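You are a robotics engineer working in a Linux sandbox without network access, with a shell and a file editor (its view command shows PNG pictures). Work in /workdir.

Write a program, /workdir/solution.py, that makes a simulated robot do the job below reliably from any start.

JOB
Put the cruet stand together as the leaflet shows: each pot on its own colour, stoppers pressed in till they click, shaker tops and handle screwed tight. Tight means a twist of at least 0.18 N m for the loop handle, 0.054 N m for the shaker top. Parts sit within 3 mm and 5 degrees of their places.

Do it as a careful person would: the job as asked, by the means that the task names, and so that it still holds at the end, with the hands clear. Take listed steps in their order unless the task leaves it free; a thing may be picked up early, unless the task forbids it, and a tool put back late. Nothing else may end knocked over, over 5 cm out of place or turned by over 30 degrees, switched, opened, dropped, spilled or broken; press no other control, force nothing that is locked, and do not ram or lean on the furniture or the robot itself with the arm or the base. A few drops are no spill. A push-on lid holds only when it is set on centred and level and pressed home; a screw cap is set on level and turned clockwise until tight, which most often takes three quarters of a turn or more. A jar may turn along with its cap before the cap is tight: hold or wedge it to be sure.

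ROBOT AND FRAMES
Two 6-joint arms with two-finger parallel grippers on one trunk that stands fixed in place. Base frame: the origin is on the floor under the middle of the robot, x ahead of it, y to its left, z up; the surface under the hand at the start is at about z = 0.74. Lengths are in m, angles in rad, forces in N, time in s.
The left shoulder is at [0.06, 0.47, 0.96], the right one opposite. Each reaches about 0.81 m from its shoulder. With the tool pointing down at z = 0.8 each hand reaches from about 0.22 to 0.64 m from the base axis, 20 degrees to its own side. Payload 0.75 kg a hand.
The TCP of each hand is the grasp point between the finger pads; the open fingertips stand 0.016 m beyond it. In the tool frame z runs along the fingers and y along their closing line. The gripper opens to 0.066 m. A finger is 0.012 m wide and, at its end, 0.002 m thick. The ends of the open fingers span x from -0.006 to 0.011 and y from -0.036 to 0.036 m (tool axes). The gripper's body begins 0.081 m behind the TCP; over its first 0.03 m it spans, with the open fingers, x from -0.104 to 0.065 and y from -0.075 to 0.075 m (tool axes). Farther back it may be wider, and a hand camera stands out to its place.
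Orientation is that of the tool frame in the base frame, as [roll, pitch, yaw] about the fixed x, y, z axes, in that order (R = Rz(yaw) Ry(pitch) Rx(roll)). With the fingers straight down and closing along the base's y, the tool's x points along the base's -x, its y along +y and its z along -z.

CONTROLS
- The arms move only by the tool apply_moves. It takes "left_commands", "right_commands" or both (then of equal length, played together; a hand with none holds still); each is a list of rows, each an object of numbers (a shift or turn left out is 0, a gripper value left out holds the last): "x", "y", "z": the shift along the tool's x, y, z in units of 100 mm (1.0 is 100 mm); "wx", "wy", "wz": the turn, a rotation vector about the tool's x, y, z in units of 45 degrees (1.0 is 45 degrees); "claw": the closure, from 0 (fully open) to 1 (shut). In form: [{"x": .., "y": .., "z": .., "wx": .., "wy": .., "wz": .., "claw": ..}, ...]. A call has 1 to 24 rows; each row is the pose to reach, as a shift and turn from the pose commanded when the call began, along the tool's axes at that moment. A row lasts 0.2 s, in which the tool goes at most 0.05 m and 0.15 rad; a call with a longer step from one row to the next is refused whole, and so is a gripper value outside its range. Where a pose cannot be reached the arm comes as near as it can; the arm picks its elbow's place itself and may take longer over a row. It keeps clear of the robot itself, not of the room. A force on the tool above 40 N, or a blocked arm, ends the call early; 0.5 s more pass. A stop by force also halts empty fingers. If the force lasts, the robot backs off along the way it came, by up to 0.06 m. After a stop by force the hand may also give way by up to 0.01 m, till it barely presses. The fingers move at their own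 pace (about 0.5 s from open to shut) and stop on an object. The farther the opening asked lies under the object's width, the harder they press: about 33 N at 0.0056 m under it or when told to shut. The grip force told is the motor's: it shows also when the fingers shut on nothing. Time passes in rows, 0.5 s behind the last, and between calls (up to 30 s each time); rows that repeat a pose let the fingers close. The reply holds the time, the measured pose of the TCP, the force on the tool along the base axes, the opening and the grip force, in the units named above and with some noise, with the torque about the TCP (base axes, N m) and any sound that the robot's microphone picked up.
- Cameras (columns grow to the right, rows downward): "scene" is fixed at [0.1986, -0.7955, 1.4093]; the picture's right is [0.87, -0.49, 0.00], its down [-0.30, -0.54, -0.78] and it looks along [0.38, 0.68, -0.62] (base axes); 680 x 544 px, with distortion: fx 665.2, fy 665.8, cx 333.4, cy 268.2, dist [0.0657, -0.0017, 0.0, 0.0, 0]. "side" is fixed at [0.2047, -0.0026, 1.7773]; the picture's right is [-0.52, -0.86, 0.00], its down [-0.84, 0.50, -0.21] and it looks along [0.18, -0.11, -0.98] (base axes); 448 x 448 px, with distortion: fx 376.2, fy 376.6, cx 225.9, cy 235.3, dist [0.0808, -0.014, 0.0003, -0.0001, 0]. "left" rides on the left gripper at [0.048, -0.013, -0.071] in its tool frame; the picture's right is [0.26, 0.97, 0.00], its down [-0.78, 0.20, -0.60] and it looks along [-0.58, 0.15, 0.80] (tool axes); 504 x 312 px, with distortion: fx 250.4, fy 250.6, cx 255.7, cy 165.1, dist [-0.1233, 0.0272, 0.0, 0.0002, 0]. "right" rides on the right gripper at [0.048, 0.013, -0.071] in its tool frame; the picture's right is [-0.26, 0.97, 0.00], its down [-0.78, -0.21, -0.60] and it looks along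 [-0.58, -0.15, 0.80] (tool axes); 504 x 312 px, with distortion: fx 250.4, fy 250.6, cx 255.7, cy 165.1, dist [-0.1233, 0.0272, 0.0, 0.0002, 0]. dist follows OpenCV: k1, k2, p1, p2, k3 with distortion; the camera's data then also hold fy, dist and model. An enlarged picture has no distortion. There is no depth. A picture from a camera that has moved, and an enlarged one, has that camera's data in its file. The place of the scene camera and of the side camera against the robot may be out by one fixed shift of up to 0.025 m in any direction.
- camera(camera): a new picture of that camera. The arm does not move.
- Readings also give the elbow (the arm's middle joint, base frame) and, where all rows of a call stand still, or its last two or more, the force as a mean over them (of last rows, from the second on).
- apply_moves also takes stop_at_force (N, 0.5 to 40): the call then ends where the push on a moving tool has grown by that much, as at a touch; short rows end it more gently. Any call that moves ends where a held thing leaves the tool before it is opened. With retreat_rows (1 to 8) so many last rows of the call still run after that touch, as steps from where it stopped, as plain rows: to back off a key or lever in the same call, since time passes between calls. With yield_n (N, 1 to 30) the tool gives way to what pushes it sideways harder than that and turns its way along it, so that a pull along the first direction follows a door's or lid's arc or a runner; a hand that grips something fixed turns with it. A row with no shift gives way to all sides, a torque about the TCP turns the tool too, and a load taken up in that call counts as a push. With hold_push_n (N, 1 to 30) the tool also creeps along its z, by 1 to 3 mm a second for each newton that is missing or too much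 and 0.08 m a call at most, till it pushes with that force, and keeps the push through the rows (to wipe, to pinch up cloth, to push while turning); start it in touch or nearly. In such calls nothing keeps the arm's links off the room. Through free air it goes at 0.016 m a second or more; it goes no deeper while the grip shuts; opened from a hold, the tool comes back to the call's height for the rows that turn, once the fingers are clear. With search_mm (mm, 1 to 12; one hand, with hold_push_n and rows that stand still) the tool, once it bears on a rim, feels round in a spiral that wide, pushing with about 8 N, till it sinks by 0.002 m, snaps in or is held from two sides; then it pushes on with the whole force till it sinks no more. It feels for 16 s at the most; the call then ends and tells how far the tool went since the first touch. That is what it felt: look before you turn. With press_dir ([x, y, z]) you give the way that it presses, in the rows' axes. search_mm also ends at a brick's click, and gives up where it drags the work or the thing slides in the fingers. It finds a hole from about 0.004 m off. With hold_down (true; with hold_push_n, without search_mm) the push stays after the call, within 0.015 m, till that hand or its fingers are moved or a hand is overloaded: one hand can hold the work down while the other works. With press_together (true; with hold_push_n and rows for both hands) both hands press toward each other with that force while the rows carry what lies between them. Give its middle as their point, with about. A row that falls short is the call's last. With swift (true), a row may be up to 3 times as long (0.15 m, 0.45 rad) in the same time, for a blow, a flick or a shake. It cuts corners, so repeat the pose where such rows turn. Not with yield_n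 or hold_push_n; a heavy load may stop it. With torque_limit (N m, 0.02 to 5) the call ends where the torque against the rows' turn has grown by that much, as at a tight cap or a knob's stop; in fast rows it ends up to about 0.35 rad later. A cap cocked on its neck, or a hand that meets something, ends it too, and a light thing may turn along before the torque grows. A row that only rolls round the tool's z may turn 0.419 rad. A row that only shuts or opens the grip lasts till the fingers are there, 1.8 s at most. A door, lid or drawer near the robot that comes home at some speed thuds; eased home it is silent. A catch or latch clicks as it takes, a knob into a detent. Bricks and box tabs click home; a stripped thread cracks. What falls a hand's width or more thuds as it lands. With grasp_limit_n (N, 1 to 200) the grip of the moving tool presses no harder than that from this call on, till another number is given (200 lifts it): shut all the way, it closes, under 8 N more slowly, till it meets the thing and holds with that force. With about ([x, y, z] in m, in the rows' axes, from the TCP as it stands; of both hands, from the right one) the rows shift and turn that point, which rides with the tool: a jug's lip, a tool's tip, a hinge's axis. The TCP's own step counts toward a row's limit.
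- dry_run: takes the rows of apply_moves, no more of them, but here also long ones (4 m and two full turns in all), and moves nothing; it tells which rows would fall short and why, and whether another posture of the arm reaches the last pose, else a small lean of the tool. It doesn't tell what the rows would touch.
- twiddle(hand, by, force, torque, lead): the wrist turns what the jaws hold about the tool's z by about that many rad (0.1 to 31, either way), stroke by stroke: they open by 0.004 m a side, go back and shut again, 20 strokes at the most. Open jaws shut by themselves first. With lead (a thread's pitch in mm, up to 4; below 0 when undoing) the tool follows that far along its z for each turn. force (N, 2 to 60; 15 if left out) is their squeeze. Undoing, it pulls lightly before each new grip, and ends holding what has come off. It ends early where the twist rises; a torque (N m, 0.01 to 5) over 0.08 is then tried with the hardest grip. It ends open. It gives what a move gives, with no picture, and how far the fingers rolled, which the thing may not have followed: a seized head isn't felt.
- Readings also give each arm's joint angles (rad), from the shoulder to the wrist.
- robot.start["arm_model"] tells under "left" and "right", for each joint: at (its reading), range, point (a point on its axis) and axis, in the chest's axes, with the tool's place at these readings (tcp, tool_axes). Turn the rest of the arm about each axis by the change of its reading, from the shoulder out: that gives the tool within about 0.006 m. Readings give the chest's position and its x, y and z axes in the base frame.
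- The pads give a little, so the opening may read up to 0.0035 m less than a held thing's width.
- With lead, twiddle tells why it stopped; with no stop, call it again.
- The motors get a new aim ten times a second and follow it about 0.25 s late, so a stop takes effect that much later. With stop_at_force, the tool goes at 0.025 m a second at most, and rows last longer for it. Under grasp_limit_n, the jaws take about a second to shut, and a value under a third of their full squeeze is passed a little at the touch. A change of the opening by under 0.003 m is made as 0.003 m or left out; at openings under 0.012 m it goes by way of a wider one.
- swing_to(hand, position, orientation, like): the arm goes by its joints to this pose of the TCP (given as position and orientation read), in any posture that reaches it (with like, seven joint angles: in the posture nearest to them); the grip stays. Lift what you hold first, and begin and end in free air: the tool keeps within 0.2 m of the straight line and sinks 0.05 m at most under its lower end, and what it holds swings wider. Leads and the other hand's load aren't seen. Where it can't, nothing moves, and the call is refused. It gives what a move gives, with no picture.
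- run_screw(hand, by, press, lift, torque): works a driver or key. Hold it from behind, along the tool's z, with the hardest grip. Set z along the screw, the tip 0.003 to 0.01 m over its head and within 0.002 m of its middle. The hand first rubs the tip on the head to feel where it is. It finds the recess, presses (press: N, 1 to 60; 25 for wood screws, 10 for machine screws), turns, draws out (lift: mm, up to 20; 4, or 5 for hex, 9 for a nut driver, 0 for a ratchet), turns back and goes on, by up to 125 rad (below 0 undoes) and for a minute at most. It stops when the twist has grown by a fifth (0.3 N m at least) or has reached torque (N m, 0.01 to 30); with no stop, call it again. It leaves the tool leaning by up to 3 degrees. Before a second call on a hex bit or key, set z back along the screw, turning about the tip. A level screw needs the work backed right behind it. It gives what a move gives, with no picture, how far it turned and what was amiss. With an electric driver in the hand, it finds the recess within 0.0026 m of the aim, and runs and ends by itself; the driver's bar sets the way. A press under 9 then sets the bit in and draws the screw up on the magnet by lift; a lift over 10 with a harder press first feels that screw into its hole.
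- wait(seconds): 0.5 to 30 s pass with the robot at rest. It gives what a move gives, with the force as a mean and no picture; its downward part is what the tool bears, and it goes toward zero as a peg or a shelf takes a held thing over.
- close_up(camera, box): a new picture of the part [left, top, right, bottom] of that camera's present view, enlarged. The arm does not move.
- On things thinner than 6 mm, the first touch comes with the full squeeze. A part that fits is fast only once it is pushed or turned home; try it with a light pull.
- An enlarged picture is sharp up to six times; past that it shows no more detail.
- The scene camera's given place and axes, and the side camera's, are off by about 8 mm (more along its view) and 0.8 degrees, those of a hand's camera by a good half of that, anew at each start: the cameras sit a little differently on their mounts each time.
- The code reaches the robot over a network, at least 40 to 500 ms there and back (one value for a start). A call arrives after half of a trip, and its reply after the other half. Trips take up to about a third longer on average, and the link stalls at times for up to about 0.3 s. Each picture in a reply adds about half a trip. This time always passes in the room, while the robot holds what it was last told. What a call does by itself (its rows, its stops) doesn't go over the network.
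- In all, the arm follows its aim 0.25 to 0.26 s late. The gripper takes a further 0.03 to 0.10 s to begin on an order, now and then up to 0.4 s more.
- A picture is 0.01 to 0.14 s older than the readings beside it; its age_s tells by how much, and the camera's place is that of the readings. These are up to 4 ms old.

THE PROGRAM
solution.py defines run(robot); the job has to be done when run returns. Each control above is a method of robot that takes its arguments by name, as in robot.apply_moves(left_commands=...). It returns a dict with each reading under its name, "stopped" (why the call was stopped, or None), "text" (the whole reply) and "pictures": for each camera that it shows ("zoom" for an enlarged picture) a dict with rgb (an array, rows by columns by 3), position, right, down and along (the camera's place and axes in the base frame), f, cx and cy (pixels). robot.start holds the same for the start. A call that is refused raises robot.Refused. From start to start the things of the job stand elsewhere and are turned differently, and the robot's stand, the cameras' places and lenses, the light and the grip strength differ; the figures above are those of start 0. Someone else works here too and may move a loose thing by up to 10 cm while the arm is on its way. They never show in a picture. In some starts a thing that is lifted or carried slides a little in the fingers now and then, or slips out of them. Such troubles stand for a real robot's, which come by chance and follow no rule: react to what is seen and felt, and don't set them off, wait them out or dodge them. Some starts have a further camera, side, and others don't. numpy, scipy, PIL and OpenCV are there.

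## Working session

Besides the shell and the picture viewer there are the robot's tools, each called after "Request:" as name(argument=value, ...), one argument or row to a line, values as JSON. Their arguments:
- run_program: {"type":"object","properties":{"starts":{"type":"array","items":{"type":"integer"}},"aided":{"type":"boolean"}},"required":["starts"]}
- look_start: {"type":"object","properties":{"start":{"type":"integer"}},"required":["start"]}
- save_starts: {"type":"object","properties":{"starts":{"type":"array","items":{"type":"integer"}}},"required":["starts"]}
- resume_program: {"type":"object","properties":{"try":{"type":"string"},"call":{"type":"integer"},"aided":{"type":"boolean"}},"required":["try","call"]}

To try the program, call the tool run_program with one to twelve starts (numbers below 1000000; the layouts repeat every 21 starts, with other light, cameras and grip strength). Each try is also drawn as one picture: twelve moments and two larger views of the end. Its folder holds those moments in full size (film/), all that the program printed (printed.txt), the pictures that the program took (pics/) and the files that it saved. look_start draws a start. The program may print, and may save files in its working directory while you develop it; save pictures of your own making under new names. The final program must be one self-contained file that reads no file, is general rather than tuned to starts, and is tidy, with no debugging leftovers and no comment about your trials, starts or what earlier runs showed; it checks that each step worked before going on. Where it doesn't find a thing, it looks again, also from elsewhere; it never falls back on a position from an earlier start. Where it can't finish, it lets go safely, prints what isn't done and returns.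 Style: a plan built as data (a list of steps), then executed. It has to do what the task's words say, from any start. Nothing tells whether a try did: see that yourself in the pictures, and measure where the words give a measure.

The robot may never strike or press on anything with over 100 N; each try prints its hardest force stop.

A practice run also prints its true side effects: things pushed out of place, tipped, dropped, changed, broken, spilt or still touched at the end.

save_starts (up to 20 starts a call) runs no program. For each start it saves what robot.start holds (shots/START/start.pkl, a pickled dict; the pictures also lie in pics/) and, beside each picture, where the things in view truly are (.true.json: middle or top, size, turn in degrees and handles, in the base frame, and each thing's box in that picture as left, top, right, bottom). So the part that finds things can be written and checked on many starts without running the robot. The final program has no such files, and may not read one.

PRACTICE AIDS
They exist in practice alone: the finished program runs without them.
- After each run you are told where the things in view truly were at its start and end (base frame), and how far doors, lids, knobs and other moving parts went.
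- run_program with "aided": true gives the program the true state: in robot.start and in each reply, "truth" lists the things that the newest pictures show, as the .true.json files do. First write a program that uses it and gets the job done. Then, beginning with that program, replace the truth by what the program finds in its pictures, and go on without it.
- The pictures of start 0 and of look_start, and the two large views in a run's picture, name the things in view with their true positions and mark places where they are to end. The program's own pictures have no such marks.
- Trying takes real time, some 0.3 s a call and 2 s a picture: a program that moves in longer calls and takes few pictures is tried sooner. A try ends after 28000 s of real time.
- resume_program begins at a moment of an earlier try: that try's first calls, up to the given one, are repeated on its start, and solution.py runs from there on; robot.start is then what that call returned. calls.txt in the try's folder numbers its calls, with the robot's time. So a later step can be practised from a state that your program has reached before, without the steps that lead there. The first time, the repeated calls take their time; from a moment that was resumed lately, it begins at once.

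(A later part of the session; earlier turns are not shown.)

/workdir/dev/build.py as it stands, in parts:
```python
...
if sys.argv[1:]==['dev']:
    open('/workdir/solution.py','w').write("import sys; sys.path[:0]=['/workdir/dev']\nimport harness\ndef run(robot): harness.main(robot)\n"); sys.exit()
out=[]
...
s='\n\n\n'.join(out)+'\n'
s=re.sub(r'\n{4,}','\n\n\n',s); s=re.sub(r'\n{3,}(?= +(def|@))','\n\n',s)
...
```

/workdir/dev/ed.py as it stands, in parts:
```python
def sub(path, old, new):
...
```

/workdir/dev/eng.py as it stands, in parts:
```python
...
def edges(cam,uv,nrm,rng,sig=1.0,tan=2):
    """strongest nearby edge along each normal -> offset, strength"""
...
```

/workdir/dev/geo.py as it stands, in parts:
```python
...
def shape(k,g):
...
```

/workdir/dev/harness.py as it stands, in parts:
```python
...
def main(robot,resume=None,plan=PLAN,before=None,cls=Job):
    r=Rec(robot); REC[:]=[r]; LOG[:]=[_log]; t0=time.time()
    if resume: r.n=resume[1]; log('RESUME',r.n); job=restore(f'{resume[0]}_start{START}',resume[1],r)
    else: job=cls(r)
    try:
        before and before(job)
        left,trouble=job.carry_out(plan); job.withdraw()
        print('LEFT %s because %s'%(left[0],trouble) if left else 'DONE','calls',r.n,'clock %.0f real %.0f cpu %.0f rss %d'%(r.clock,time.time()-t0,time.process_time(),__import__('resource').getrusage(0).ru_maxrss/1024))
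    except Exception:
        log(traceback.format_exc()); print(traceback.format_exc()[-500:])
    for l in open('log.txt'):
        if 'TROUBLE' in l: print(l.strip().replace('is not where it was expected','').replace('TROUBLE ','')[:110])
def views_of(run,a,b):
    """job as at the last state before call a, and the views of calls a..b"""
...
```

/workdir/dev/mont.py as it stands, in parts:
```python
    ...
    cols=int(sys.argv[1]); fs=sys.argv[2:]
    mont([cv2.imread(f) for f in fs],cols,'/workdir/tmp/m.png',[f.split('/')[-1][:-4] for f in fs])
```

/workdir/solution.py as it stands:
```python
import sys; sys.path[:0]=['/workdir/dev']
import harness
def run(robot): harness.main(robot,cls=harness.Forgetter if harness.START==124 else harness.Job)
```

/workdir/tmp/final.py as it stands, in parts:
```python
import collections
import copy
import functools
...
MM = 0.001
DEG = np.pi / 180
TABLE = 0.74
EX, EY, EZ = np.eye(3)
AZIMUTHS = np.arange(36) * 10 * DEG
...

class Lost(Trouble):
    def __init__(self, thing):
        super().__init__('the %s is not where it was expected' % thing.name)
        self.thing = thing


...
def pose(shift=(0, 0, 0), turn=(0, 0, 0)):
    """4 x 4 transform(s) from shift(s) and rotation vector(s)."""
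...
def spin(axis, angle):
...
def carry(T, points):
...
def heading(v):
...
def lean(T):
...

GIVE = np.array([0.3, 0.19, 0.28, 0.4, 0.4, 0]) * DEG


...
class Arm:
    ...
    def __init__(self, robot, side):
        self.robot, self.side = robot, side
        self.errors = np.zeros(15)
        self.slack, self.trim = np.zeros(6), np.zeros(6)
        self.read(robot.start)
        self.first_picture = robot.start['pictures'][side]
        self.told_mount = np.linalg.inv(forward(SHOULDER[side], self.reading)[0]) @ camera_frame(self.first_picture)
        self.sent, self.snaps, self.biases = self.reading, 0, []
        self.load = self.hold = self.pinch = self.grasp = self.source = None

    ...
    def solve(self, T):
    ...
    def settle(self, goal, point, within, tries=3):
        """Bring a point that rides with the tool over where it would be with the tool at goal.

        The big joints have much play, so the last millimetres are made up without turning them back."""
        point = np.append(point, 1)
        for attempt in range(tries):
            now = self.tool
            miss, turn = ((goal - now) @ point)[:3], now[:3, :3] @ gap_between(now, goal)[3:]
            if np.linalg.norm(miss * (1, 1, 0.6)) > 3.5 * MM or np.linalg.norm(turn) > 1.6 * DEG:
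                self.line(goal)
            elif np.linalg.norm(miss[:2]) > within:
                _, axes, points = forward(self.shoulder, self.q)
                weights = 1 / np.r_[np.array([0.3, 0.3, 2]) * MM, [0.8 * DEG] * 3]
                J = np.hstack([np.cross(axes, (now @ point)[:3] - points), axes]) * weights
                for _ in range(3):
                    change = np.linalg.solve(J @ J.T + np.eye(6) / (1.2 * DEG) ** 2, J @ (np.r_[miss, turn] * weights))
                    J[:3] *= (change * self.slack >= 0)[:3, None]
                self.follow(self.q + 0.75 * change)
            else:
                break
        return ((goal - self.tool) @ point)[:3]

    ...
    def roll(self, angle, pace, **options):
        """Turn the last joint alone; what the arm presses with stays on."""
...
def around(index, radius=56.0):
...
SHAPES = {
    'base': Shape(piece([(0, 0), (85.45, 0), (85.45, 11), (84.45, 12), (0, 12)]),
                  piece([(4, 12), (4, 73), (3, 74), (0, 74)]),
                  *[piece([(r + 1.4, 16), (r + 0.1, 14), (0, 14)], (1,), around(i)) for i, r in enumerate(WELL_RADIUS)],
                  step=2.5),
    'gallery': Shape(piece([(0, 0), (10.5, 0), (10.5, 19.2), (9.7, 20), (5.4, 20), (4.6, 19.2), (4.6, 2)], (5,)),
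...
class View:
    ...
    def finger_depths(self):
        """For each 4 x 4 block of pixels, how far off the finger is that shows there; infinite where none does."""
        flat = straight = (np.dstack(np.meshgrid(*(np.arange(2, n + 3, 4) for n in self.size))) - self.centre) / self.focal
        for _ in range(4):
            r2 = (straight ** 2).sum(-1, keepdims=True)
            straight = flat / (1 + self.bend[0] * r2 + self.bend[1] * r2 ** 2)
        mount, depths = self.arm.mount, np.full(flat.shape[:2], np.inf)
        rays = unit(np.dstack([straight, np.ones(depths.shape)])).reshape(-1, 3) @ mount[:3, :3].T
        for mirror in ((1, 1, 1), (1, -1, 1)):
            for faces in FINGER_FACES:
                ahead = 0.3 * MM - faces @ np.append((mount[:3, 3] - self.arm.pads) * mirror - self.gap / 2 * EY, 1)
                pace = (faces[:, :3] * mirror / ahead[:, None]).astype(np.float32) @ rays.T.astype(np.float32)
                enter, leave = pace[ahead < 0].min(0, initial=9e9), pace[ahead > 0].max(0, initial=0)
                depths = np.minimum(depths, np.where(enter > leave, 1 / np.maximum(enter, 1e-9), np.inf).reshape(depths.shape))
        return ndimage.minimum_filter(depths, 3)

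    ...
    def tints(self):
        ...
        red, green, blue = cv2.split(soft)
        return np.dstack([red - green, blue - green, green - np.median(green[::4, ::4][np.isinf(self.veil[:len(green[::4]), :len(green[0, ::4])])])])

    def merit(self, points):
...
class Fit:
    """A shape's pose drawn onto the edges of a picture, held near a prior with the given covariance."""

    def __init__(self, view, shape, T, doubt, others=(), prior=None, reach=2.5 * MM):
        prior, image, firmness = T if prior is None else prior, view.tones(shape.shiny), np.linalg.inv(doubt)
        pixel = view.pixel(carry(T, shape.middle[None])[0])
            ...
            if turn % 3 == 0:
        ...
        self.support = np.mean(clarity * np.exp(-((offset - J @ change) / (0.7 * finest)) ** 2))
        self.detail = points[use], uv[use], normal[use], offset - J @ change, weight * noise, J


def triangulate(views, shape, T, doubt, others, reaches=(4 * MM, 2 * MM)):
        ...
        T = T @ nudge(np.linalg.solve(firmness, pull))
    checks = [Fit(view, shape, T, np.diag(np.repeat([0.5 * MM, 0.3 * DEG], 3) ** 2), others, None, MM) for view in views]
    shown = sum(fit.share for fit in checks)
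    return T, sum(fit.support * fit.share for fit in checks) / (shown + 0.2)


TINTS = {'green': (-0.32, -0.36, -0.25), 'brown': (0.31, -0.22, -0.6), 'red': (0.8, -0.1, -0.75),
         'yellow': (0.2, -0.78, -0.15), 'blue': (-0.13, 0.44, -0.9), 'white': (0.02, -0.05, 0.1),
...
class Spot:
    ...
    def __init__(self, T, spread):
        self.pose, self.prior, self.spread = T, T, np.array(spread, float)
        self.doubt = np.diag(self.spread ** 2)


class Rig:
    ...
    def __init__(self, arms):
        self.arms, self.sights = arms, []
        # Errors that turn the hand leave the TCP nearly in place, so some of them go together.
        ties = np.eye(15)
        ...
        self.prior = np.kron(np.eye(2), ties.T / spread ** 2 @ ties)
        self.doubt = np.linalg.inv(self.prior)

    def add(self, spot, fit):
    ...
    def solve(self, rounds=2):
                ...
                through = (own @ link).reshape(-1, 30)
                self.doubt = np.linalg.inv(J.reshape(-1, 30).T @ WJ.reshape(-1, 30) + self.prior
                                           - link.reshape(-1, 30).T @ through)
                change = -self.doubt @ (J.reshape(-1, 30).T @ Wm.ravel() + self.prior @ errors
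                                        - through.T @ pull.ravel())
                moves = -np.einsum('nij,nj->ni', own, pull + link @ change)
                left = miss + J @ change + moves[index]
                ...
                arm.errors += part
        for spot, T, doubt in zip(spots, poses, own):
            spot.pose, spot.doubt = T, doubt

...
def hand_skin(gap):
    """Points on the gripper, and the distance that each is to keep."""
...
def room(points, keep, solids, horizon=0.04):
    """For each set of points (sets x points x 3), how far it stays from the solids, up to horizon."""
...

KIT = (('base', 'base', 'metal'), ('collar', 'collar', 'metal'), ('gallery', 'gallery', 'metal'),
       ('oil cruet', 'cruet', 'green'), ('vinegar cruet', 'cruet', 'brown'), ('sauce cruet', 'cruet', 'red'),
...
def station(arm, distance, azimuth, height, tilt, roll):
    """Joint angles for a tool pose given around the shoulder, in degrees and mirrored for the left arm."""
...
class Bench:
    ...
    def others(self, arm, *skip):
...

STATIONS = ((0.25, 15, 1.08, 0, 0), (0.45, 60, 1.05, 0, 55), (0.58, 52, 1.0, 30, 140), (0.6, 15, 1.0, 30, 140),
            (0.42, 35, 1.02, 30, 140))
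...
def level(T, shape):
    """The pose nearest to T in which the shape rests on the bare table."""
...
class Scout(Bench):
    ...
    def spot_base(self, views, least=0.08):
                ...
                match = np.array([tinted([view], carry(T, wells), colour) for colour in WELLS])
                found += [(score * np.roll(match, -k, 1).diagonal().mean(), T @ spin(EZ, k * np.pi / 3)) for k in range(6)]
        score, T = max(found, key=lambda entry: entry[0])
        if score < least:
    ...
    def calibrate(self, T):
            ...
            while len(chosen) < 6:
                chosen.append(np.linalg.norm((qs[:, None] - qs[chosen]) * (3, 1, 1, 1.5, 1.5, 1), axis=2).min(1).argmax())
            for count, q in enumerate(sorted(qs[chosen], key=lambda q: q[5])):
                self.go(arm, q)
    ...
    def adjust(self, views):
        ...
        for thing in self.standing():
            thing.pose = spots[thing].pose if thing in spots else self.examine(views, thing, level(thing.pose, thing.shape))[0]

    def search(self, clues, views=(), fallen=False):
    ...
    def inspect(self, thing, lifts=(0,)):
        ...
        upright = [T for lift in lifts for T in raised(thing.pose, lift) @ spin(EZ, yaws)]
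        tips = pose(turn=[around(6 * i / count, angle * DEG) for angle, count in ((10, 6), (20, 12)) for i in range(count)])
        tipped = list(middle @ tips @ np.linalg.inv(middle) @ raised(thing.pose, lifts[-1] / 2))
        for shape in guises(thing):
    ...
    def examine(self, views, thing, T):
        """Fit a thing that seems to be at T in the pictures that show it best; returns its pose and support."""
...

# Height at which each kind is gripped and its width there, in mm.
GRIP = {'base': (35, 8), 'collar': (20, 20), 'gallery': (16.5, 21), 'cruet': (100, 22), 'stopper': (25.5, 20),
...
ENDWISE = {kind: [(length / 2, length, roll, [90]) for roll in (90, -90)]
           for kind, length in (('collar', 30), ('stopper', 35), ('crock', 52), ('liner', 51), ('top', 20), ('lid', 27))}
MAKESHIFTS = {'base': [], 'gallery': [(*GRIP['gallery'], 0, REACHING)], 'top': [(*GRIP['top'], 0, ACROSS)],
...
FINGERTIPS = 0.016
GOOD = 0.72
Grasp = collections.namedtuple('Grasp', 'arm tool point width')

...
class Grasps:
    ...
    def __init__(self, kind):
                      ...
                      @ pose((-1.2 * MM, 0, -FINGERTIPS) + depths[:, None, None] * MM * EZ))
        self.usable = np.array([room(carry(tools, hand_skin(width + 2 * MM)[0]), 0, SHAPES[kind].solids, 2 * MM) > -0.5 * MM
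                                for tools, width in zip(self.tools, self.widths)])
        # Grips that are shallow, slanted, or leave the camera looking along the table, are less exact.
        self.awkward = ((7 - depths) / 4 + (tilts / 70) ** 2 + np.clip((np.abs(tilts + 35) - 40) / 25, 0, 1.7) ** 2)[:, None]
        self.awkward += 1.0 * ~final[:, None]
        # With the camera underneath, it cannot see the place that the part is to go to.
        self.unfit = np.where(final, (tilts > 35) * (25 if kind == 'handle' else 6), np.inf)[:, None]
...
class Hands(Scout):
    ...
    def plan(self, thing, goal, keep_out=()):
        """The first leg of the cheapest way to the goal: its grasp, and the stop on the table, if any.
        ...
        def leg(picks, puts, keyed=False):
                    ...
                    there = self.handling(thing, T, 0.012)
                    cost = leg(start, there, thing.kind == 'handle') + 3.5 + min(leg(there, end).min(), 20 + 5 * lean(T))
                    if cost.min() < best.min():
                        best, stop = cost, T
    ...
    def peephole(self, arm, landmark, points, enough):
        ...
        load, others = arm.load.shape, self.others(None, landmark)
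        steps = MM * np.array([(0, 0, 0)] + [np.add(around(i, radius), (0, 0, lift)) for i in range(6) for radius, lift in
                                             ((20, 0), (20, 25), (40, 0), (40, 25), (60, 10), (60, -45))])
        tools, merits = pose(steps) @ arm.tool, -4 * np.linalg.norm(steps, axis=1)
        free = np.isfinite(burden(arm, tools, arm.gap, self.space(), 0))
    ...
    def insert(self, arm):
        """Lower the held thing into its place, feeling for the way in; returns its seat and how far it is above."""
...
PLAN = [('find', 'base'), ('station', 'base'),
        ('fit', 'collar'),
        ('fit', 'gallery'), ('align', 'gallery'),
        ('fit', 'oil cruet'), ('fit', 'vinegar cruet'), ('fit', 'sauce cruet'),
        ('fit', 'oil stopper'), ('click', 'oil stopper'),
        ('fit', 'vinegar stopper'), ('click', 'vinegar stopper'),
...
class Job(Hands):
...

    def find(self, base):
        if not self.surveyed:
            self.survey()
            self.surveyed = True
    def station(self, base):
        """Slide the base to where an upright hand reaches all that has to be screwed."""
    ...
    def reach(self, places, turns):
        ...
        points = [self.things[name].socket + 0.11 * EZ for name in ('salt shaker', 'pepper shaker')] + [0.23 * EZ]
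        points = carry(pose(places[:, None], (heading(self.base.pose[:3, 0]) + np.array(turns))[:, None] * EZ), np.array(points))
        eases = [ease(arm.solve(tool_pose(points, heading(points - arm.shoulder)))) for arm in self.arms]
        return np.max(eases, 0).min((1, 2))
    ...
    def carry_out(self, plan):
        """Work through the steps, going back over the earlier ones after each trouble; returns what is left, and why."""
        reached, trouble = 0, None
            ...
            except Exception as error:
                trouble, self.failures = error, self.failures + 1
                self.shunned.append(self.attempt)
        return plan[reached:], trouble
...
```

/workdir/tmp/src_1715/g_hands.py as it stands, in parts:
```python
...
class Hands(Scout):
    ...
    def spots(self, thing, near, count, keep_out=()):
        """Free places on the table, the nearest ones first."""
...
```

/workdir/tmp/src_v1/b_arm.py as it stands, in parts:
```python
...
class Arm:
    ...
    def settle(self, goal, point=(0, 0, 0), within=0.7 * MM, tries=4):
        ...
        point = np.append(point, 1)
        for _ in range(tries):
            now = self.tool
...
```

```bash
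cd /workdir && cat dev/ed.py && cat > tmp/e42.py <<'EOF'
import sys; sys.path.insert(0,'/workdir/dev'); from ed import *
sub(A,"import collections\n",'''"""Puts the cruet stand together, part by part, in the leaflet's order.

The hand cameras do all the seeing. Each part is known by its shape and colour, and its outline is fitted to the
edges in the pictures; pictures of the base from several postures first give the errors of both arms. PLAN, near
the end, lists the steps. Every step checks its result, and a step that fails is made good and tried again.
"""
import collections
''')
sub(A,"EX, EY, EZ = np.eye(3)","EY, EZ = np.eye(3)[1:]")
sub(A,"class Lost(Trouble):\n",'class Lost(Trouble):\n    """A thing has been moved, has slipped, or was mistaken; it has to be found again."""\n\n')
sub(B,"\nGIVE = np","\n# ---------------------------------------------------------------------- arms\n\n# How far each joint gives way to a torque of 1 N m.\nGIVE = np")
sub(B,"        for attempt in range(tries):","        for _ in range(tries):")
sub(B,"        self.errors = np.zeros(15)\n","        # The offsets of the six joints, the shift of the shoulder, and the shift and turn of the camera.\n        self.errors = np.zeros(15)\n")
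sub(D,"""        flat = straight = (np.dstack(np.meshgrid(*(np.arange(2, n + 3, 4) for n in self.size))) - self.centre) / self.focal
""","""        pixels = np.dstack(np.meshgrid(*(np.arange(2, n + 3, 4) for n in self.size)))
        flat = straight = (pixels - self.centre) / self.focal
""")
sub(D,"""                depths = np.minimum(depths, np.where(enter > leave, 1 / np.maximum(enter, 1e-9), np.inf).reshape(depths.shape))
""","""                hits = np.where(enter > leave, 1 / np.maximum(enter, 1e-9), np.inf)
                depths = np.minimum(depths, hits.reshape(depths.shape))
""")
sub(D,"""        return np.dstack([red - green, blue - green, green - np.median(green[::4, ::4][np.isinf(self.veil[:len(green[::4]), :len(green[0, ::4])])])])
""","""        coarse = green[::4, ::4]
        usual = np.median(coarse[np.isinf(self.veil[:coarse.shape[0], :coarse.shape[1]])])
        return np.dstack([red - green, blue - green, green - usual])
""")
sub(D,"""    checks = [Fit(view, shape, T, np.diag(np.repeat([0.5 * MM, 0.3 * DEG], 3) ** 2), others, None, MM) for view in views]
""","""    play = np.diag(np.repeat([0.5 * MM, 0.3 * DEG], 3) ** 2)
    checks = [Fit(view, shape, T, play, others, reach=MM) for view in views]
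""")
sub(D,"weight * noise, J\n","weight * noise, J  # dev\n")
sub(D,'''    """A shape's pose drawn onto the edges of a picture, held near a prior with the given covariance."""''',
'''    """A shape's pose drawn onto the edges of a picture, held near a prior with the given covariance.

    share is the part of the outline that is in view, and support the part of that which lies on clear edges."""''')
sub(D,"        self.doubt = np.diag(self.spread ** 2)\n","")
sub(D,"        self.arms, self.sights = arms, []\n","        self.arms, self.sights, self.misfit = arms, [], None\n")
sub(D,"        self.doubt = np.linalg.inv(self.prior)\n","")
sub(D,"""                self.doubt = np.linalg.inv(J.reshape(-1, 30).T @ WJ.reshape(-1, 30) + self.prior
                                           - link.reshape(-1, 30).T @ through)
                change = -self.doubt @ (J.reshape(-1, 30).T @ Wm.ravel() + self.prior @ errors
                                        - through.T @ pull.ravel())
""","""                normal = J.reshape(-1, 30).T @ WJ.reshape(-1, 30) + self.prior - link.reshape(-1, 30).T @ through
                slope = J.reshape(-1, 30).T @ Wm.ravel() + self.prior @ errors - through.T @ pull.ravel()
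                change = -np.linalg.solve(normal, slope)
""")
sub(D,"""        for spot, T, doubt in zip(spots, poses, own):
            spot.pose, spot.doubt = T, doubt""","""        for spot, T in zip(spots, poses):
            spot.pose = T""")
sub(D,"TINTS = {","# Red over green, blue over green, and brightness against the table, as logarithms.\nTINTS = {")
sub(F,"KIT = ((","# ----------------------------------------------------------------- the bench\n\n# The name, kind and colour of each thing.\nKIT = ((")
sub(S,"STATIONS = ((","# ------------------------------------------------------------------- finding\n\n# The postures from which each hand looks over the table, as arguments of station().\nSTATIONS = ((")
sub(S,"""                found += [(score * np.roll(match, -k, 1).diagonal().mean(), T @ spin(EZ, k * np.pi / 3)) for k in range(6)]
""","""                for k in range(6):
                    found.append((score * np.roll(match, -k, 1).diagonal().mean(), T @ spin(EZ, k * np.pi / 3)))
""")
sub(S,"""                chosen.append(np.linalg.norm((qs[:, None] - qs[chosen]) * (3, 1, 1, 1.5, 1.5, 1), axis=2).min(1).argmax())
""","""                unlike = np.linalg.norm((qs[:, None] - qs[chosen]) * (3, 1, 1, 1.5, 1.5, 1), axis=2)
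                chosen.append(unlike.min(1).argmax())
""")
sub(S,"""            thing.pose = spots[thing].pose if thing in spots else self.examine(views, thing, level(thing.pose, thing.shape))[0]
""","""            if thing in spots:
                thing.pose = spots[thing].pose
            else:
                thing.pose = self.examine(views, thing, level(thing.pose, thing.shape))[0]
""")
sub(S,"""        tips = pose(turn=[around(6 * i / count, angle * DEG) for angle, count in ((10, 6), (20, 12)) for i in range(count)])
""","""        tips = pose(turn=[around(i, 10 * DEG) for i in range(6)] + [around(i / 2, 20 * DEG) for i in range(12)])
""")
sub(G,"# Height at which each kind is gripped","# ------------------------------------------------------------------ handling\n\n# Height at which each kind is gripped")
sub(G,"""           for kind, length in (('collar', 30), ('stopper', 35), ('crock', 52), ('liner', 51), ('top', 20), ('lid', 27))}""",
"""           for kind, length in dict(collar=30, stopper=35, crock=52, liner=51, top=20, lid=27).items()}""")
sub(G,"""        self.usable = np.array([room(carry(tools, hand_skin(width + 2 * MM)[0]), 0, SHAPES[kind].solids, 2 * MM) > -0.5 * MM
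                                for tools, width in zip(self.tools, self.widths)])
""","""        self.usable = np.array([room(carry(tools, hand_skin(width + 2 * MM)[0]), 0, SHAPES[kind].solids, 2 * MM)
                                for tools, width in zip(self.tools, self.widths)]) > -0.5 * MM
""")
sub(G,"""        self.awkward = ((7 - depths) / 4 + (tilts / 70) ** 2 + np.clip((np.abs(tilts + 35) - 40) / 25, 0, 1.7) ** 2)[:, None]
        self.awkward += 1.0 * ~final[:, None]
""","""        grazing = np.clip((np.abs(tilts + 35) - 40) / 25, 0, 1.7)
        self.awkward = ((7 - depths) / 4 + (tilts / 70) ** 2 + grazing ** 2 + ~final)[:, None]
""")
sub(G,"""                    cost = leg(start, there, thing.kind == 'handle') + 3.5 + min(leg(there, end).min(), 20 + 5 * lean(T))
""","""                    onward = min(leg(there, end).min(), 20 + 5 * lean(T))
                    cost = leg(start, there, thing.kind == 'handle') + 3.5 + onward
""")
sub(G,"""        steps = MM * np.array([(0, 0, 0)] + [np.add(around(i, radius), (0, 0, lift)) for i in range(6) for radius, lift in
                                             ((20, 0), (20, 25), (40, 0), (40, 25), (60, 10), (60, -45))])
""","""        rings = (20, 0), (20, 25), (40, 0), (40, 25), (60, 10), (60, -45)
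        steps = np.array([(0, 0, 0)] + [around(i, radius) + up * EZ for i in range(6) for radius, up in rings]) * MM
""")
sub(G,"GOOD = 0.72\n","# The support from which a fit is taken without trying others.\nGOOD = 0.72\n")
sub(H,"""        points = carry(pose(places[:, None], (heading(self.base.pose[:3, 0]) + np.array(turns))[:, None] * EZ), np.array(points))
""","""        yaws = heading(self.base.pose[:3, 0]) + np.array(turns)
        points = carry(pose(places[:, None], yaws[:, None] * EZ), np.array(points))
""")
sub(H,"Work through the steps, going back over the earlier ones after each trouble; returns what is left, and why.","Work through the steps, going over the earlier ones after each trouble; returns what is left, and why.")
sub(H,"""    def find(self, base):
        if not self.surveyed:
""",'''    def find(self, _):
        """Find the base and all the parts."""
        if not self.surveyed:
''')
sub(H,"""                trouble, self.failures = error, self.failures + 1
""","""                print('At "%s %s": %s.' % (*plan[reached], error))
                trouble, self.failures = error, self.failures + 1
""")
EOF
python3 tmp/e42.py; python3 dev/build.py tmp/final.py; awk 'length>120{print FNR": "$0}' tmp/final.py; python3 tmp/unused.py tmp/final.py; grep -n "\.doubt\b" src/*.py dev/{harness,sim,det2,dv,sv}.py | head; sed -n 1,45p tmp/final.py
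```

```text
def sub(path, old, new):
    s=open(path).read(); assert s.count(old)==1,(path,old,s.count(old)); open(path,'w').write(s.replace(old,new))
def between(path, a, b, new):
    s=open(path).read(); assert s.count(a)==1,(path,a,s.count(a)); i=s.index(a); j=s.index(b,i) if b else len(s); open(path,'w').write(s[:i]+new+s[j:])
A,B,C,D,E,F,S,G,H=('/workdir/src/%s.py'%n for n in 'a_math b_arm c_shape d_view e_plan f_bench f_scout g_hands h_job'.split())
2342 lines
arg aim self 218
arg lower self 1952
def find 2025
arg find _ 2025
def align 2122
def click 2149
def screw 2194
arg stroke self 2238
"""Puts the cruet stand together, part by part, in the leaflet's order.

The hand cameras do all the seeing. Each part is known by its shape and colour, and its outline is fitted to the
edges in the pictures; pictures of the base from several postures first give the errors of both arms. PLAN, near
the end, lists the steps. Every step checks its result, and a step that fails is made good and tried again.
"""
import collections
import copy
import functools

import cv2
import numpy as np
from scipy import ndimage
from scipy.spatial import ConvexHull
from scipy.spatial.transform import Rotation

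MM = 0.001
DEG = np.pi / 180
TABLE = 0.74
EY, EZ = np.eye(3)[1:]
AZIMUTHS = np.arange(36) * 10 * DEG


class Trouble(Exception):
    """A step did not work out; the text says what was seen or felt."""


class Lost(Trouble):
    """A thing has been moved, has slipped, or was mistaken; it has to be found again."""

    def __init__(self, thing):
        super().__init__('the %s is not where it was expected' % thing.name)
        self.thing = thing


# ------------------------------------------------------------------ geometry

def unit(v):
    v = np.asarray(v, float)
    return v / (np.linalg.norm(v, axis=-1, keepdims=True) + 1e-12)


def wrap(angle):
    return (angle + np.pi) % (2 * np.pi) - np.pi
```

```bash
cd /workdir && python3 - <<'EOF'
import sys; sys.path.insert(0,'/workdir/dev'); from ed import *
sub('/workdir/dev/harness.py',"""    for l in open('log.txt'):
        if 'TROUBLE' in l: print(l.strip().replace('is not where it was expected','').replace('TROUBLE ','')[:110])
""","")
EOF
grep -n "\bEX\b" dev/*.py | head -3; export OMP_NUM_THREADS=1; (python3 dev/sim.py 22 38 > tmp/o1.txt 2>&1 & python3 dev/det2.py 38 > tmp/o2.txt 2>&1; wait); cat tmp/o1.txt tmp/o2.txt | cut -c1-300; python3 dev/build.py; time python3 -c "import solution"; cp solution.py tmp/final_032.py
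```

```text
22 40s takes 22 [ 0.41 -0.06] first_top second_top crock DRAG15 oil_stopper sauce_stopper 110 110 290  
38 32s takes 19 [ 0.43 -0.1 ] sauce_stopper liner DRAG17 105 105 290  
38 38s bias [ 0.3 -0.2  0. ] mad 1.1 ['handle 1mm 1d m0.42']
2342 lines
real	0m1.618s
user	0m1.580s
sys	0m0.028s
```

Request:
run_program(
  starts=[147,149,154,164,150,152],
)

```text
start 147: the program ran to its end; ended at 1973 s after 1257 calls; force stops 0; side effects: none; picture: runs/032_start147/film.png
truly, at the start (base frame, m): cruet base middle [0.631, -0.092, 0.777], turned 91.0 degrees; spacer collar middle [0.356, -0.363, 0.755], turned -88.0 degrees; ring gallery middle [0.549, 0.096, 0.75], turned 93.0 degrees; oil cruet middle [0.598, -0.263, 0.794], turned -116.0 degrees; vinegar cruet middle [0.577, -0.342, 0.794], turned -126.0 degrees; sauce cruet middle [0.711, -0.421, 0.794], turned -6.0 degrees; salt shaker middle [0.634, -0.421, 0.77], turned 70.0 degrees; mustard crock middle [0.494, -0.359, 0.766], turned -59.0 degrees; mustard liner middle [0.421, -0.42, 0.765], turned 39.0 degrees; mustard lid middle [0.528, -0.423, 0.753], turned -69.0 degrees; pepper shaker middle [0.691, -0.294, 0.77], turned 60.0 degrees; loop handle middle [0.306, -0.06, 0.747], turned 34.0 degrees; oil stopper middle [0.364, 0.24, 0.75], turned 133.0 degrees; vinegar stopper middle [0.291, 0.032, 0.75], turned -155.0 degrees; sauce stopper middle [0.307, 0.184, 0.75], turned -41.0 degrees; shaker top middle [0.443, -0.28, 0.75], turned 12.0 degrees
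truly, at the end (base frame, m): cruet base middle [0.449, -0.161, 0.777], turned 83.0 degrees; spacer collar middle [0.449, -0.162, 0.767], turned 161.0 degrees; ring gallery middle [0.447, -0.161, 0.792], turned 83.0 degrees; oil cruet middle [0.415, -0.206, 0.806], turned -58.0 degrees; vinegar cruet middle [0.393, -0.155, 0.806], turned -72.0 degrees; sauce cruet middle [0.427, -0.11, 0.806], turned 0.0 degrees; salt shaker middle [0.471, -0.213, 0.782], turned 172.0 degrees; mustard crock middle [0.505, -0.167, 0.778], turned -67.0 degrees; mustard liner middle [0.505, -0.167, 0.787], turned 40.0 degrees; mustard lid middle [0.505, -0.167, 0.819], turned -87.0 degrees; pepper shaker middle [0.482, -0.117, 0.782], turned 104.0 degrees; loop handle middle [0.449, -0.161, 0.874], turned -178.0 degrees; oil stopper middle [0.415, -0.206, 0.867], turned 110.0 degrees; vinegar stopper middle [0.393, -0.155, 0.867], turned 121.0 degrees; sauce stopper middle [0.427, -0.11, 0.867], turned 147.0 degrees; shaker top middle [0.471, -0.213, 0.814], turned 112.0 degrees
The cruet stand is put together.

start 149: the program ran to its end; ended at 1705 s after 1236 calls; force stops 0; side effects: none; picture: runs/032_start149/film.png
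truly, at the start (base frame, m): cruet base middle [0.501, -0.085, 0.777], turned -93.0 degrees; spacer collar middle [0.619, -0.178, 0.755], turned -107.0 degrees; ring gallery middle [0.535, 0.129, 0.75], turned 174.0 degrees; oil cruet middle [0.493, -0.321, 0.794], turned -18.0 degrees; vinegar cruet middle [0.683, -0.336, 0.794], turned -31.0 degrees; sauce cruet middle [0.42, -0.324, 0.794], turned 80.0 degrees; salt shaker middle [0.627, -0.082, 0.77], turned -10.0 degrees; mustard crock middle [0.372, -0.169, 0.766], turned -157.0 degrees; mustard liner middle [0.347, -0.29, 0.765], turned -1.0 degrees; mustard lid middle [0.279, -0.231, 0.753], turned 145.0 degrees; pepper shaker middle [0.589, -0.305, 0.77], turned -82.0 degrees; loop handle middle [0.316, 0.265, 0.748], turned 128.0 degrees; oil stopper middle [0.302, 0.007, 0.75], turned -156.0 degrees; vinegar stopper middle [0.435, 0.096, 0.75], turned -20.0 degrees; sauce stopper middle [0.396, 0.033, 0.756], turned -1.0 degrees; shaker top middle [0.279, 0.187, 0.75], turned 40.0 degrees
truly, at the end (base frame, m): cruet base middle [0.411, -0.091, 0.777], turned -115.0 degrees; spacer collar middle [0.411, -0.091, 0.767], turned -102.0 degrees; ring gallery middle [0.412, -0.091, 0.792], turned -115.0 degrees; oil cruet middle [0.456, -0.059, 0.806], turned 44.0 degrees; vinegar cruet middle [0.462, -0.114, 0.806], turned -85.0 degrees; sauce cruet middle [0.416, -0.146, 0.806], turned 106.0 degrees; salt shaker middle [0.406, -0.036, 0.782], turned -121.0 degrees; mustard crock middle [0.361, -0.067, 0.778], turned -129.0 degrees; mustard liner middle [0.36, -0.067, 0.787], turned 26.0 degrees; mustard lid middle [0.36, -0.067, 0.819], turned -91.0 degrees; pepper shaker middle [0.366, -0.123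, 0.782], turned 169.0 degrees; loop handle middle [0.411, -0.091, 0.874], turned 44.0 degrees; oil stopper middle [0.456, -0.059, 0.867], turned -164.0 degrees; vinegar stopper middle [0.462, -0.114, 0.867], turned -77.0 degrees; sauce stopper middle [0.416, -0.146, 0.867], turned 170.0 degrees; shaker top middle [0.366, -0.123, 0.814], turned -21.0 degrees
At "fit collar": the collar is not where it was expected.
The cruet stand is put together.

start 154: the program ran to its end; ended at 1903 s after 1161 calls; force stops 0; side effects: none; picture: runs/032_start154/film.png
truly, at the start (base frame, m): cruet base middle [0.54, -0.02, 0.777], turned -90.0 degrees; spacer collar middle [0.438, -0.178, 0.755], turned -127.0 degrees; ring gallery middle [0.631, 0.196, 0.75], turned 2.0 degrees; oil cruet middle [0.597, -0.227, 0.794], turned -52.0 degrees; vinegar cruet middle [0.445, -0.268, 0.794], turned 70.0 degrees; sauce cruet middle [0.689, -0.105, 0.794], turned -125.0 degrees; salt shaker middle [0.337, -0.149, 0.77], turned 64.0 degrees; mustard crock middle [0.343, -0.229, 0.766], turned 112.0 degrees; mustard liner middle [0.585, -0.154, 0.765], turned -89.0 degrees; mustard lid middle [0.651, -0.324, 0.753], turned 68.0 degrees; pepper shaker middle [0.352, -0.31, 0.77], turned -172.0 degrees; loop handle middle [0.442, 0.167, 0.753], turned 126.0 degrees; oil stopper middle [0.36, -0.017, 0.75], turned 169.0 degrees; vinegar stopper middle [0.315, 0.0, 0.75], turned -172.0 degrees; sauce stopper middle [0.497, 0.271, 0.75], turned -127.0 degrees; shaker top middle [0.314, 0.194, 0.75], turned -37.0 degrees
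truly, at the end (base frame, m): cruet base middle [0.448, -0.146, 0.777], turned -132.0 degrees; spacer collar middle [0.448, -0.146, 0.767], turned -171.0 degrees; ring gallery middle [0.45, -0.146, 0.792], turned -132.0 degrees; oil cruet middle [0.501, -0.128, 0.806], turned -47.0 degrees; vinegar cruet middle [0.491, -0.183, 0.806], turned 80.0 degrees; sauce cruet middle [0.437, -0.2, 0.806], turned -73.0 degrees; salt shaker middle [0.46, -0.091, 0.782], turned -80.0 degrees; mustard crock middle [0.406, -0.108, 0.778], turned 118.0 degrees; mustard liner middle [0.405, -0.108, 0.787], turned 173.0 degrees; mustard lid middle [0.405, -0.107, 0.819], turned 65.0 degrees; pepper shaker middle [0.396, -0.164, 0.782], turned 77.0 degrees; loop handle middle [0.449, -0.146, 0.874], turned -16.0 degrees; oil stopper middle [0.501, -0.128, 0.867], turned 93.0 degrees; vinegar stopper middle [0.491, -0.183, 0.867], turned -85.0 degrees; sauce stopper middle [0.437, -0.2, 0.867], turned 129.0 degrees; shaker top middle [0.396, -0.164, 0.814], turned -37.0 degrees
The cruet stand is put together.

start 164: the program ran to its end; ended at 2173 s after 1423 calls; force stops 0; side effects: none; picture: runs/032_start164/film.png
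truly, at the start (base frame, m): cruet base middle [0.576, -0.016, 0.777], turned -97.0 degrees; spacer collar middle [0.677, 0.177, 0.755], turned -46.0 degrees; ring gallery middle [0.554, 0.184, 0.75], turned -100.0 degrees; oil cruet middle [0.688, -0.183, 0.794], turned -170.0 degrees; vinegar cruet middle [0.57, -0.236, 0.794], turned 90.0 degrees; sauce cruet middle [0.585, -0.316, 0.794], turned 23.0 degrees; salt shaker middle [0.4, -0.225, 0.77], turned 51.0 degrees; mustard crock middle [0.587, -0.163, 0.766], turned 78.0 degrees; mustard liner middle [0.329, -0.132, 0.765], turned 40.0 degrees; mustard lid middle [0.5, -0.232, 0.753], turned -14.0 degrees; pepper shaker middle [0.711, -0.339, 0.77], turned 14.0 degrees; loop handle middle [0.339, 0.182, 0.752], turned 154.0 degrees; oil stopper middle [0.426, 0.299, 0.75], turned -166.0 degrees; vinegar stopper middle [0.393, 0.031, 0.75], turned 156.0 degrees; sauce stopper middle [0.392, -0.153, 0.75], turned -137.0 degrees; shaker top middle [0.338, -0.029, 0.75], turned -108.0 degrees
truly, at the end (base frame, m): cruet base middle [0.456, -0.092, 0.777], turned -76.0 degrees; spacer collar middle [0.456, -0.092, 0.767], turned -31.0 degrees; ring gallery middle [0.458, -0.091, 0.792], turned -76.0 degrees; oil cruet middle [0.471, -0.038, 0.806], turned -169.0 degrees; vinegar cruet middle [0.51, -0.077, 0.806], turned 129.0 degrees; sauce cruet middle [0.495, -0.131, 0.806], turned 64.0 degrees; salt shaker middle [0.418, -0.052, 0.782], turned 102.0 degrees; mustard crock middle [0.403, -0.105, 0.778], turned 85.0 degrees; mustard liner middle [0.404, -0.105, 0.787], turned 34.0 degrees; mustard lid middle [0.404, -0.105, 0.819], turned -14.0 degrees; pepper shaker middle [0.442, -0.146, 0.782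], turned -4.0 degrees; loop handle middle [0.456, -0.092, 0.874], turned -41.0 degrees; oil stopper middle [0.471, -0.038, 0.867], turned 141.0 degrees; vinegar stopper middle [0.51, -0.077, 0.867], turned 112.0 degrees; sauce stopper middle [0.495, -0.131, 0.867], turned -87.0 degrees; shaker top middle [0.418, -0.052, 0.814], turned 111.0 degrees
At "fit second top": the liner is not where it was expected.
At "fit second top": the pepper shaker is not where it was expected.
The cruet stand is put together.

start 150: the program ran to its end; ended at 2084 s after 1289 calls; force stops 0; side effects: none; picture: runs/032_start150/film.png
truly, at the start (base frame, m): cruet base middle [0.49, 0.066, 0.777], turned -99.0 degrees; spacer collar middle [0.526, -0.178, 0.755], turned -89.0 degrees; ring gallery middle [0.58, 0.268, 0.75], turned -89.0 degrees; oil cruet middle [0.287, -0.239, 0.794], turned -53.0 degrees; vinegar cruet middle [0.628, -0.183, 0.794], turned -138.0 degrees; sauce cruet middle [0.407, -0.257, 0.794], turned 164.0 degrees; salt shaker middle [0.301, -0.093, 0.77], turned -175.0 degrees; mustard crock middle [0.286, -0.169, 0.766], turned -2.0 degrees; mustard liner middle [0.276, 0.118, 0.765], turned -64.0 degrees; mustard lid middle [0.366, -0.142, 0.753], turned -126.0 degrees; pepper shaker middle [0.605, -0.114, 0.77], turned -15.0 degrees; loop handle middle [0.395, 0.348, 0.748], turned 57.0 degrees; oil stopper middle [0.334, 0.336, 0.75], turned 92.0 degrees; vinegar stopper middle [0.388, 0.293, 0.75], turned 152.0 degrees; sauce stopper middle [0.439, -0.11, 0.75], turned -152.0 degrees; shaker top middle [0.287, 0.049, 0.75], turned -76.0 degrees
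truly, at the end (base frame, m): cruet base middle [0.385, -0.039, 0.777], turned -100.0 degrees; spacer collar middle [0.385, -0.039, 0.767], turned -70.0 degrees; ring gallery middle [0.386, -0.039, 0.792], turned -101.0 degrees; oil cruet middle [0.421, 0.004, 0.806], turned 166.0 degrees; vinegar cruet middle [0.44, -0.049, 0.806], turned -51.0 degrees; sauce cruet middle [0.404, -0.092, 0.806], turned -179.0 degrees; salt shaker middle [0.365, 0.014, 0.782], turned 16.0 degrees; mustard crock middle [0.33, -0.028, 0.778], turned -6.0 degrees; mustard liner middle [0.33, -0.028, 0.787], turned 12.0 degrees; mustard lid middle [0.331, -0.028, 0.819], turned -127.0 degrees; pepper shaker middle [0.348, -0.082, 0.782], turned -116.0 degrees; loop handle middle [0.385, -0.039, 0.874], turned 0.0 degrees; oil stopper middle [0.421, 0.004, 0.867], turned 82.0 degrees; vinegar stopper middle [0.44, -0.049, 0.867], turned 156.0 degrees; sauce stopper middle [0.404, -0.092, 0.867], turned -166.0 degrees; shaker top middle [0.365, 0.014, 0.814], turned 104.0 degrees
The cruet stand is put together.

start 152: the program ran to its end; ended at 1743 s after 1324 calls; force stops 0; side effects: none; picture: runs/032_start152/film.png
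truly, at the start (base frame, m): cruet base middle [0.494, 0.034, 0.777], turned -91.0 degrees; spacer collar middle [0.306, 0.084, 0.755], turned 179.0 degrees; ring gallery middle [0.587, 0.26, 0.75], turned -102.0 degrees; oil cruet middle [0.641, -0.108, 0.794], turned 158.0 degrees; vinegar cruet middle [0.564, -0.142, 0.794], turned -78.0 degrees; sauce cruet middle [0.647, -0.191, 0.794], turned 19.0 degrees; salt shaker middle [0.642, 0.084, 0.77], turned -63.0 degrees; mustard crock middle [0.509, -0.244, 0.766], turned 58.0 degrees; mustard liner middle [0.467, -0.158, 0.765], turned -109.0 degrees; mustard lid middle [0.407, -0.27, 0.753], turned -159.0 degrees; pepper shaker middle [0.408, -0.202, 0.77], turned 170.0 degrees; loop handle middle [0.351, 0.04, 0.748], turned -56.0 degrees; oil stopper middle [0.451, 0.313, 0.75], turned -91.0 degrees; vinegar stopper middle [0.432, 0.248, 0.75], turned -94.0 degrees; sauce stopper middle [0.311, -0.201, 0.75], turned 123.0 degrees; shaker top middle [0.318, -0.284, 0.75], turned 54.0 degrees
truly, at the end (base frame, m): cruet base middle [0.411, -0.082, 0.777], turned -94.0 degrees; spacer collar middle [0.41, -0.082, 0.767], turned 101.0 degrees; ring gallery middle [0.412, -0.082, 0.792], turned -94.0 degrees; oil cruet middle [0.441, -0.035, 0.806], turned 143.0 degrees; vinegar cruet middle [0.466, -0.085, 0.806], turned -61.0 degrees; sauce cruet middle [0.435, -0.132, 0.806], turned 127.0 degrees; salt shaker middle [0.386, -0.032, 0.782], turned -91.0 degrees; mustard crock middle [0.355, -0.078, 0.778], turned 84.0 degrees; mustard liner middle [0.356, -0.079, 0.787], turned -62.0 degrees; mustard lid middle [0.356, -0.078, 0.819], turned -136.0 degrees; pepper shaker middle [0.379, -0.129, 0.782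], turned 97.0 degrees; loop handle middle [0.411, -0.081, 0.874], turned 62.0 degrees; oil stopper middle [0.441, -0.035, 0.867], turned 158.0 degrees; vinegar stopper middle [0.466, -0.085, 0.867], turned 155.0 degrees; sauce stopper middle [0.435, -0.132, 0.867], turned -83.0 degrees; shaker top middle [0.379, -0.129, 0.814], turned -59.0 degrees
At "station base": the liner is not where it was expected.
The cruet stand is put together.
```

```bash
cd /workdir; cmp solution.py tmp/final_032.py && echo same; ls runs/032_start147 runs/032_start147/film; python3 -c "
from PIL import Image; print(Image.open('/workdir/runs/032_start147/film.png').size)"; cat runs/032_start164/printed.txt
```

```text
same
runs/032_start147:
calls.txt
film
film.png
pics
printed.txt
solution.py

runs/032_start147/film:
00_0s.png
01_51s.png
02_103s.png
03_171s.png
04_319s.png
05_488s.png
06_668s.png
07_872s.png
08_1075s.png
09_1323s.png
10_1628s.png
11_1973s.png
(1280, 1000)
At "fit second top": the liner is not where it was expected.
At "fit second top": the pepper shaker is not where it was expected.
The cruet stand is put together.
```

View /workdir/runs/032_start164/film.png

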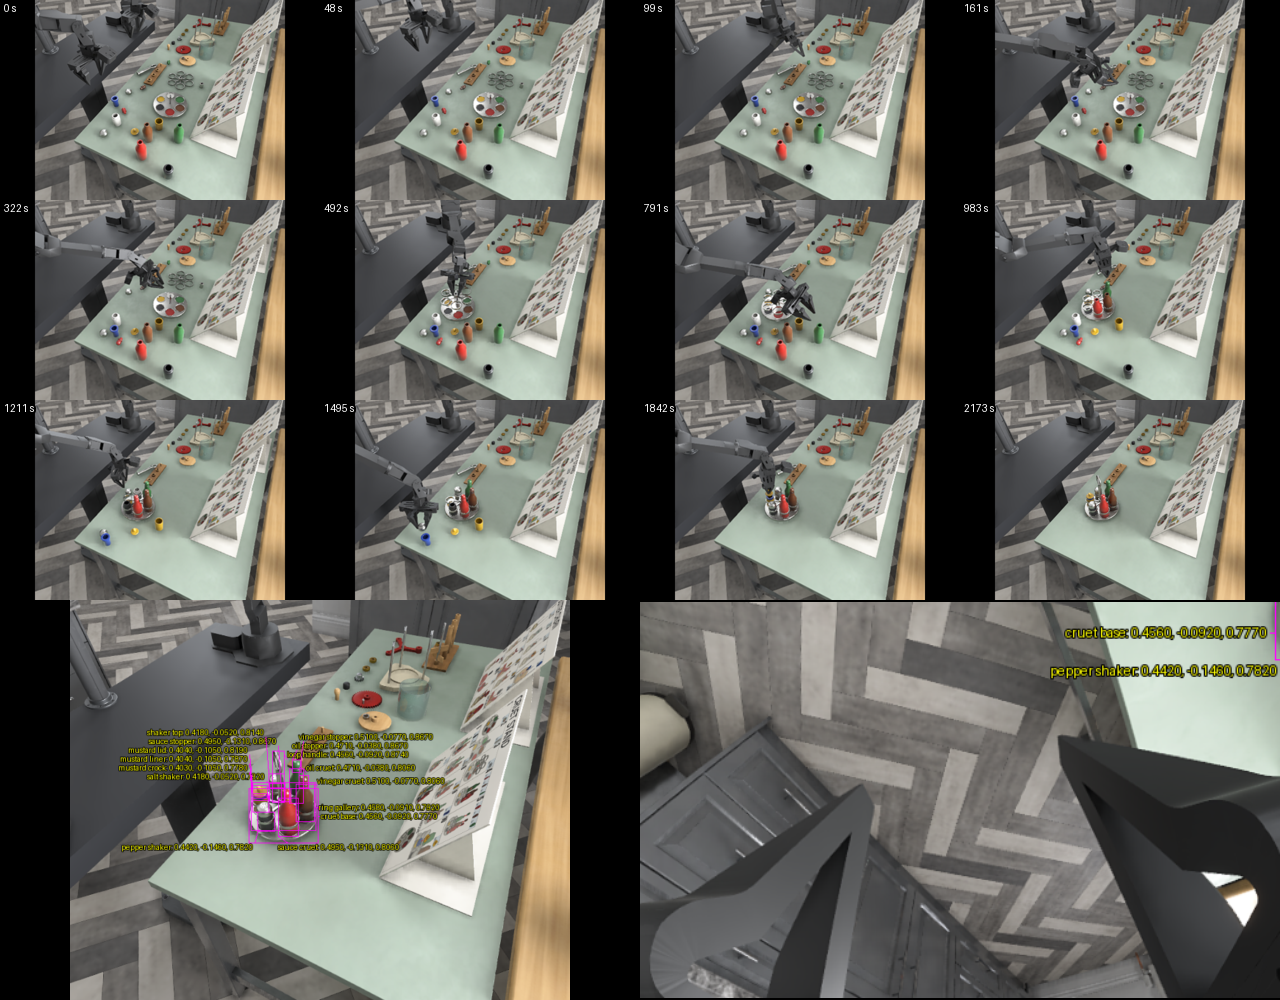

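```bash
cd /workdir && cat > dev/ends.py <<'EOF'
"""ends.py RUN : last close pictures of each try -> tmp/m.png"""
import sys,glob,cv2,numpy as np
rows=[]
for d in sorted(glob.glob(f'/workdir/runs/{sys.argv[1]}_start*')):
    ims=[cv2.resize(cv2.imread(f),(378,234)) for f in sorted(glob.glob(d+'/pics/*.png'),key=lambda f:int(f.split('/')[-1].split('_')[0]))[-4:]]
    r=np.hstack(ims); cv2.putText(r,d.split('start')[-1],(4,20),0,.7,(0,255,255),2); rows.append(r)
cv2.imwrite('/workdir/tmp/m.png',np.vstack(rows))
EOF
ls runs/032_start164/pics | tail -4; ls runs/032_start164/pics | wc -l; python3 dev/ends.py 032
```

```text
995_zoom.json
995_zoom.png
999_zoom.json
999_zoom.png
432
```

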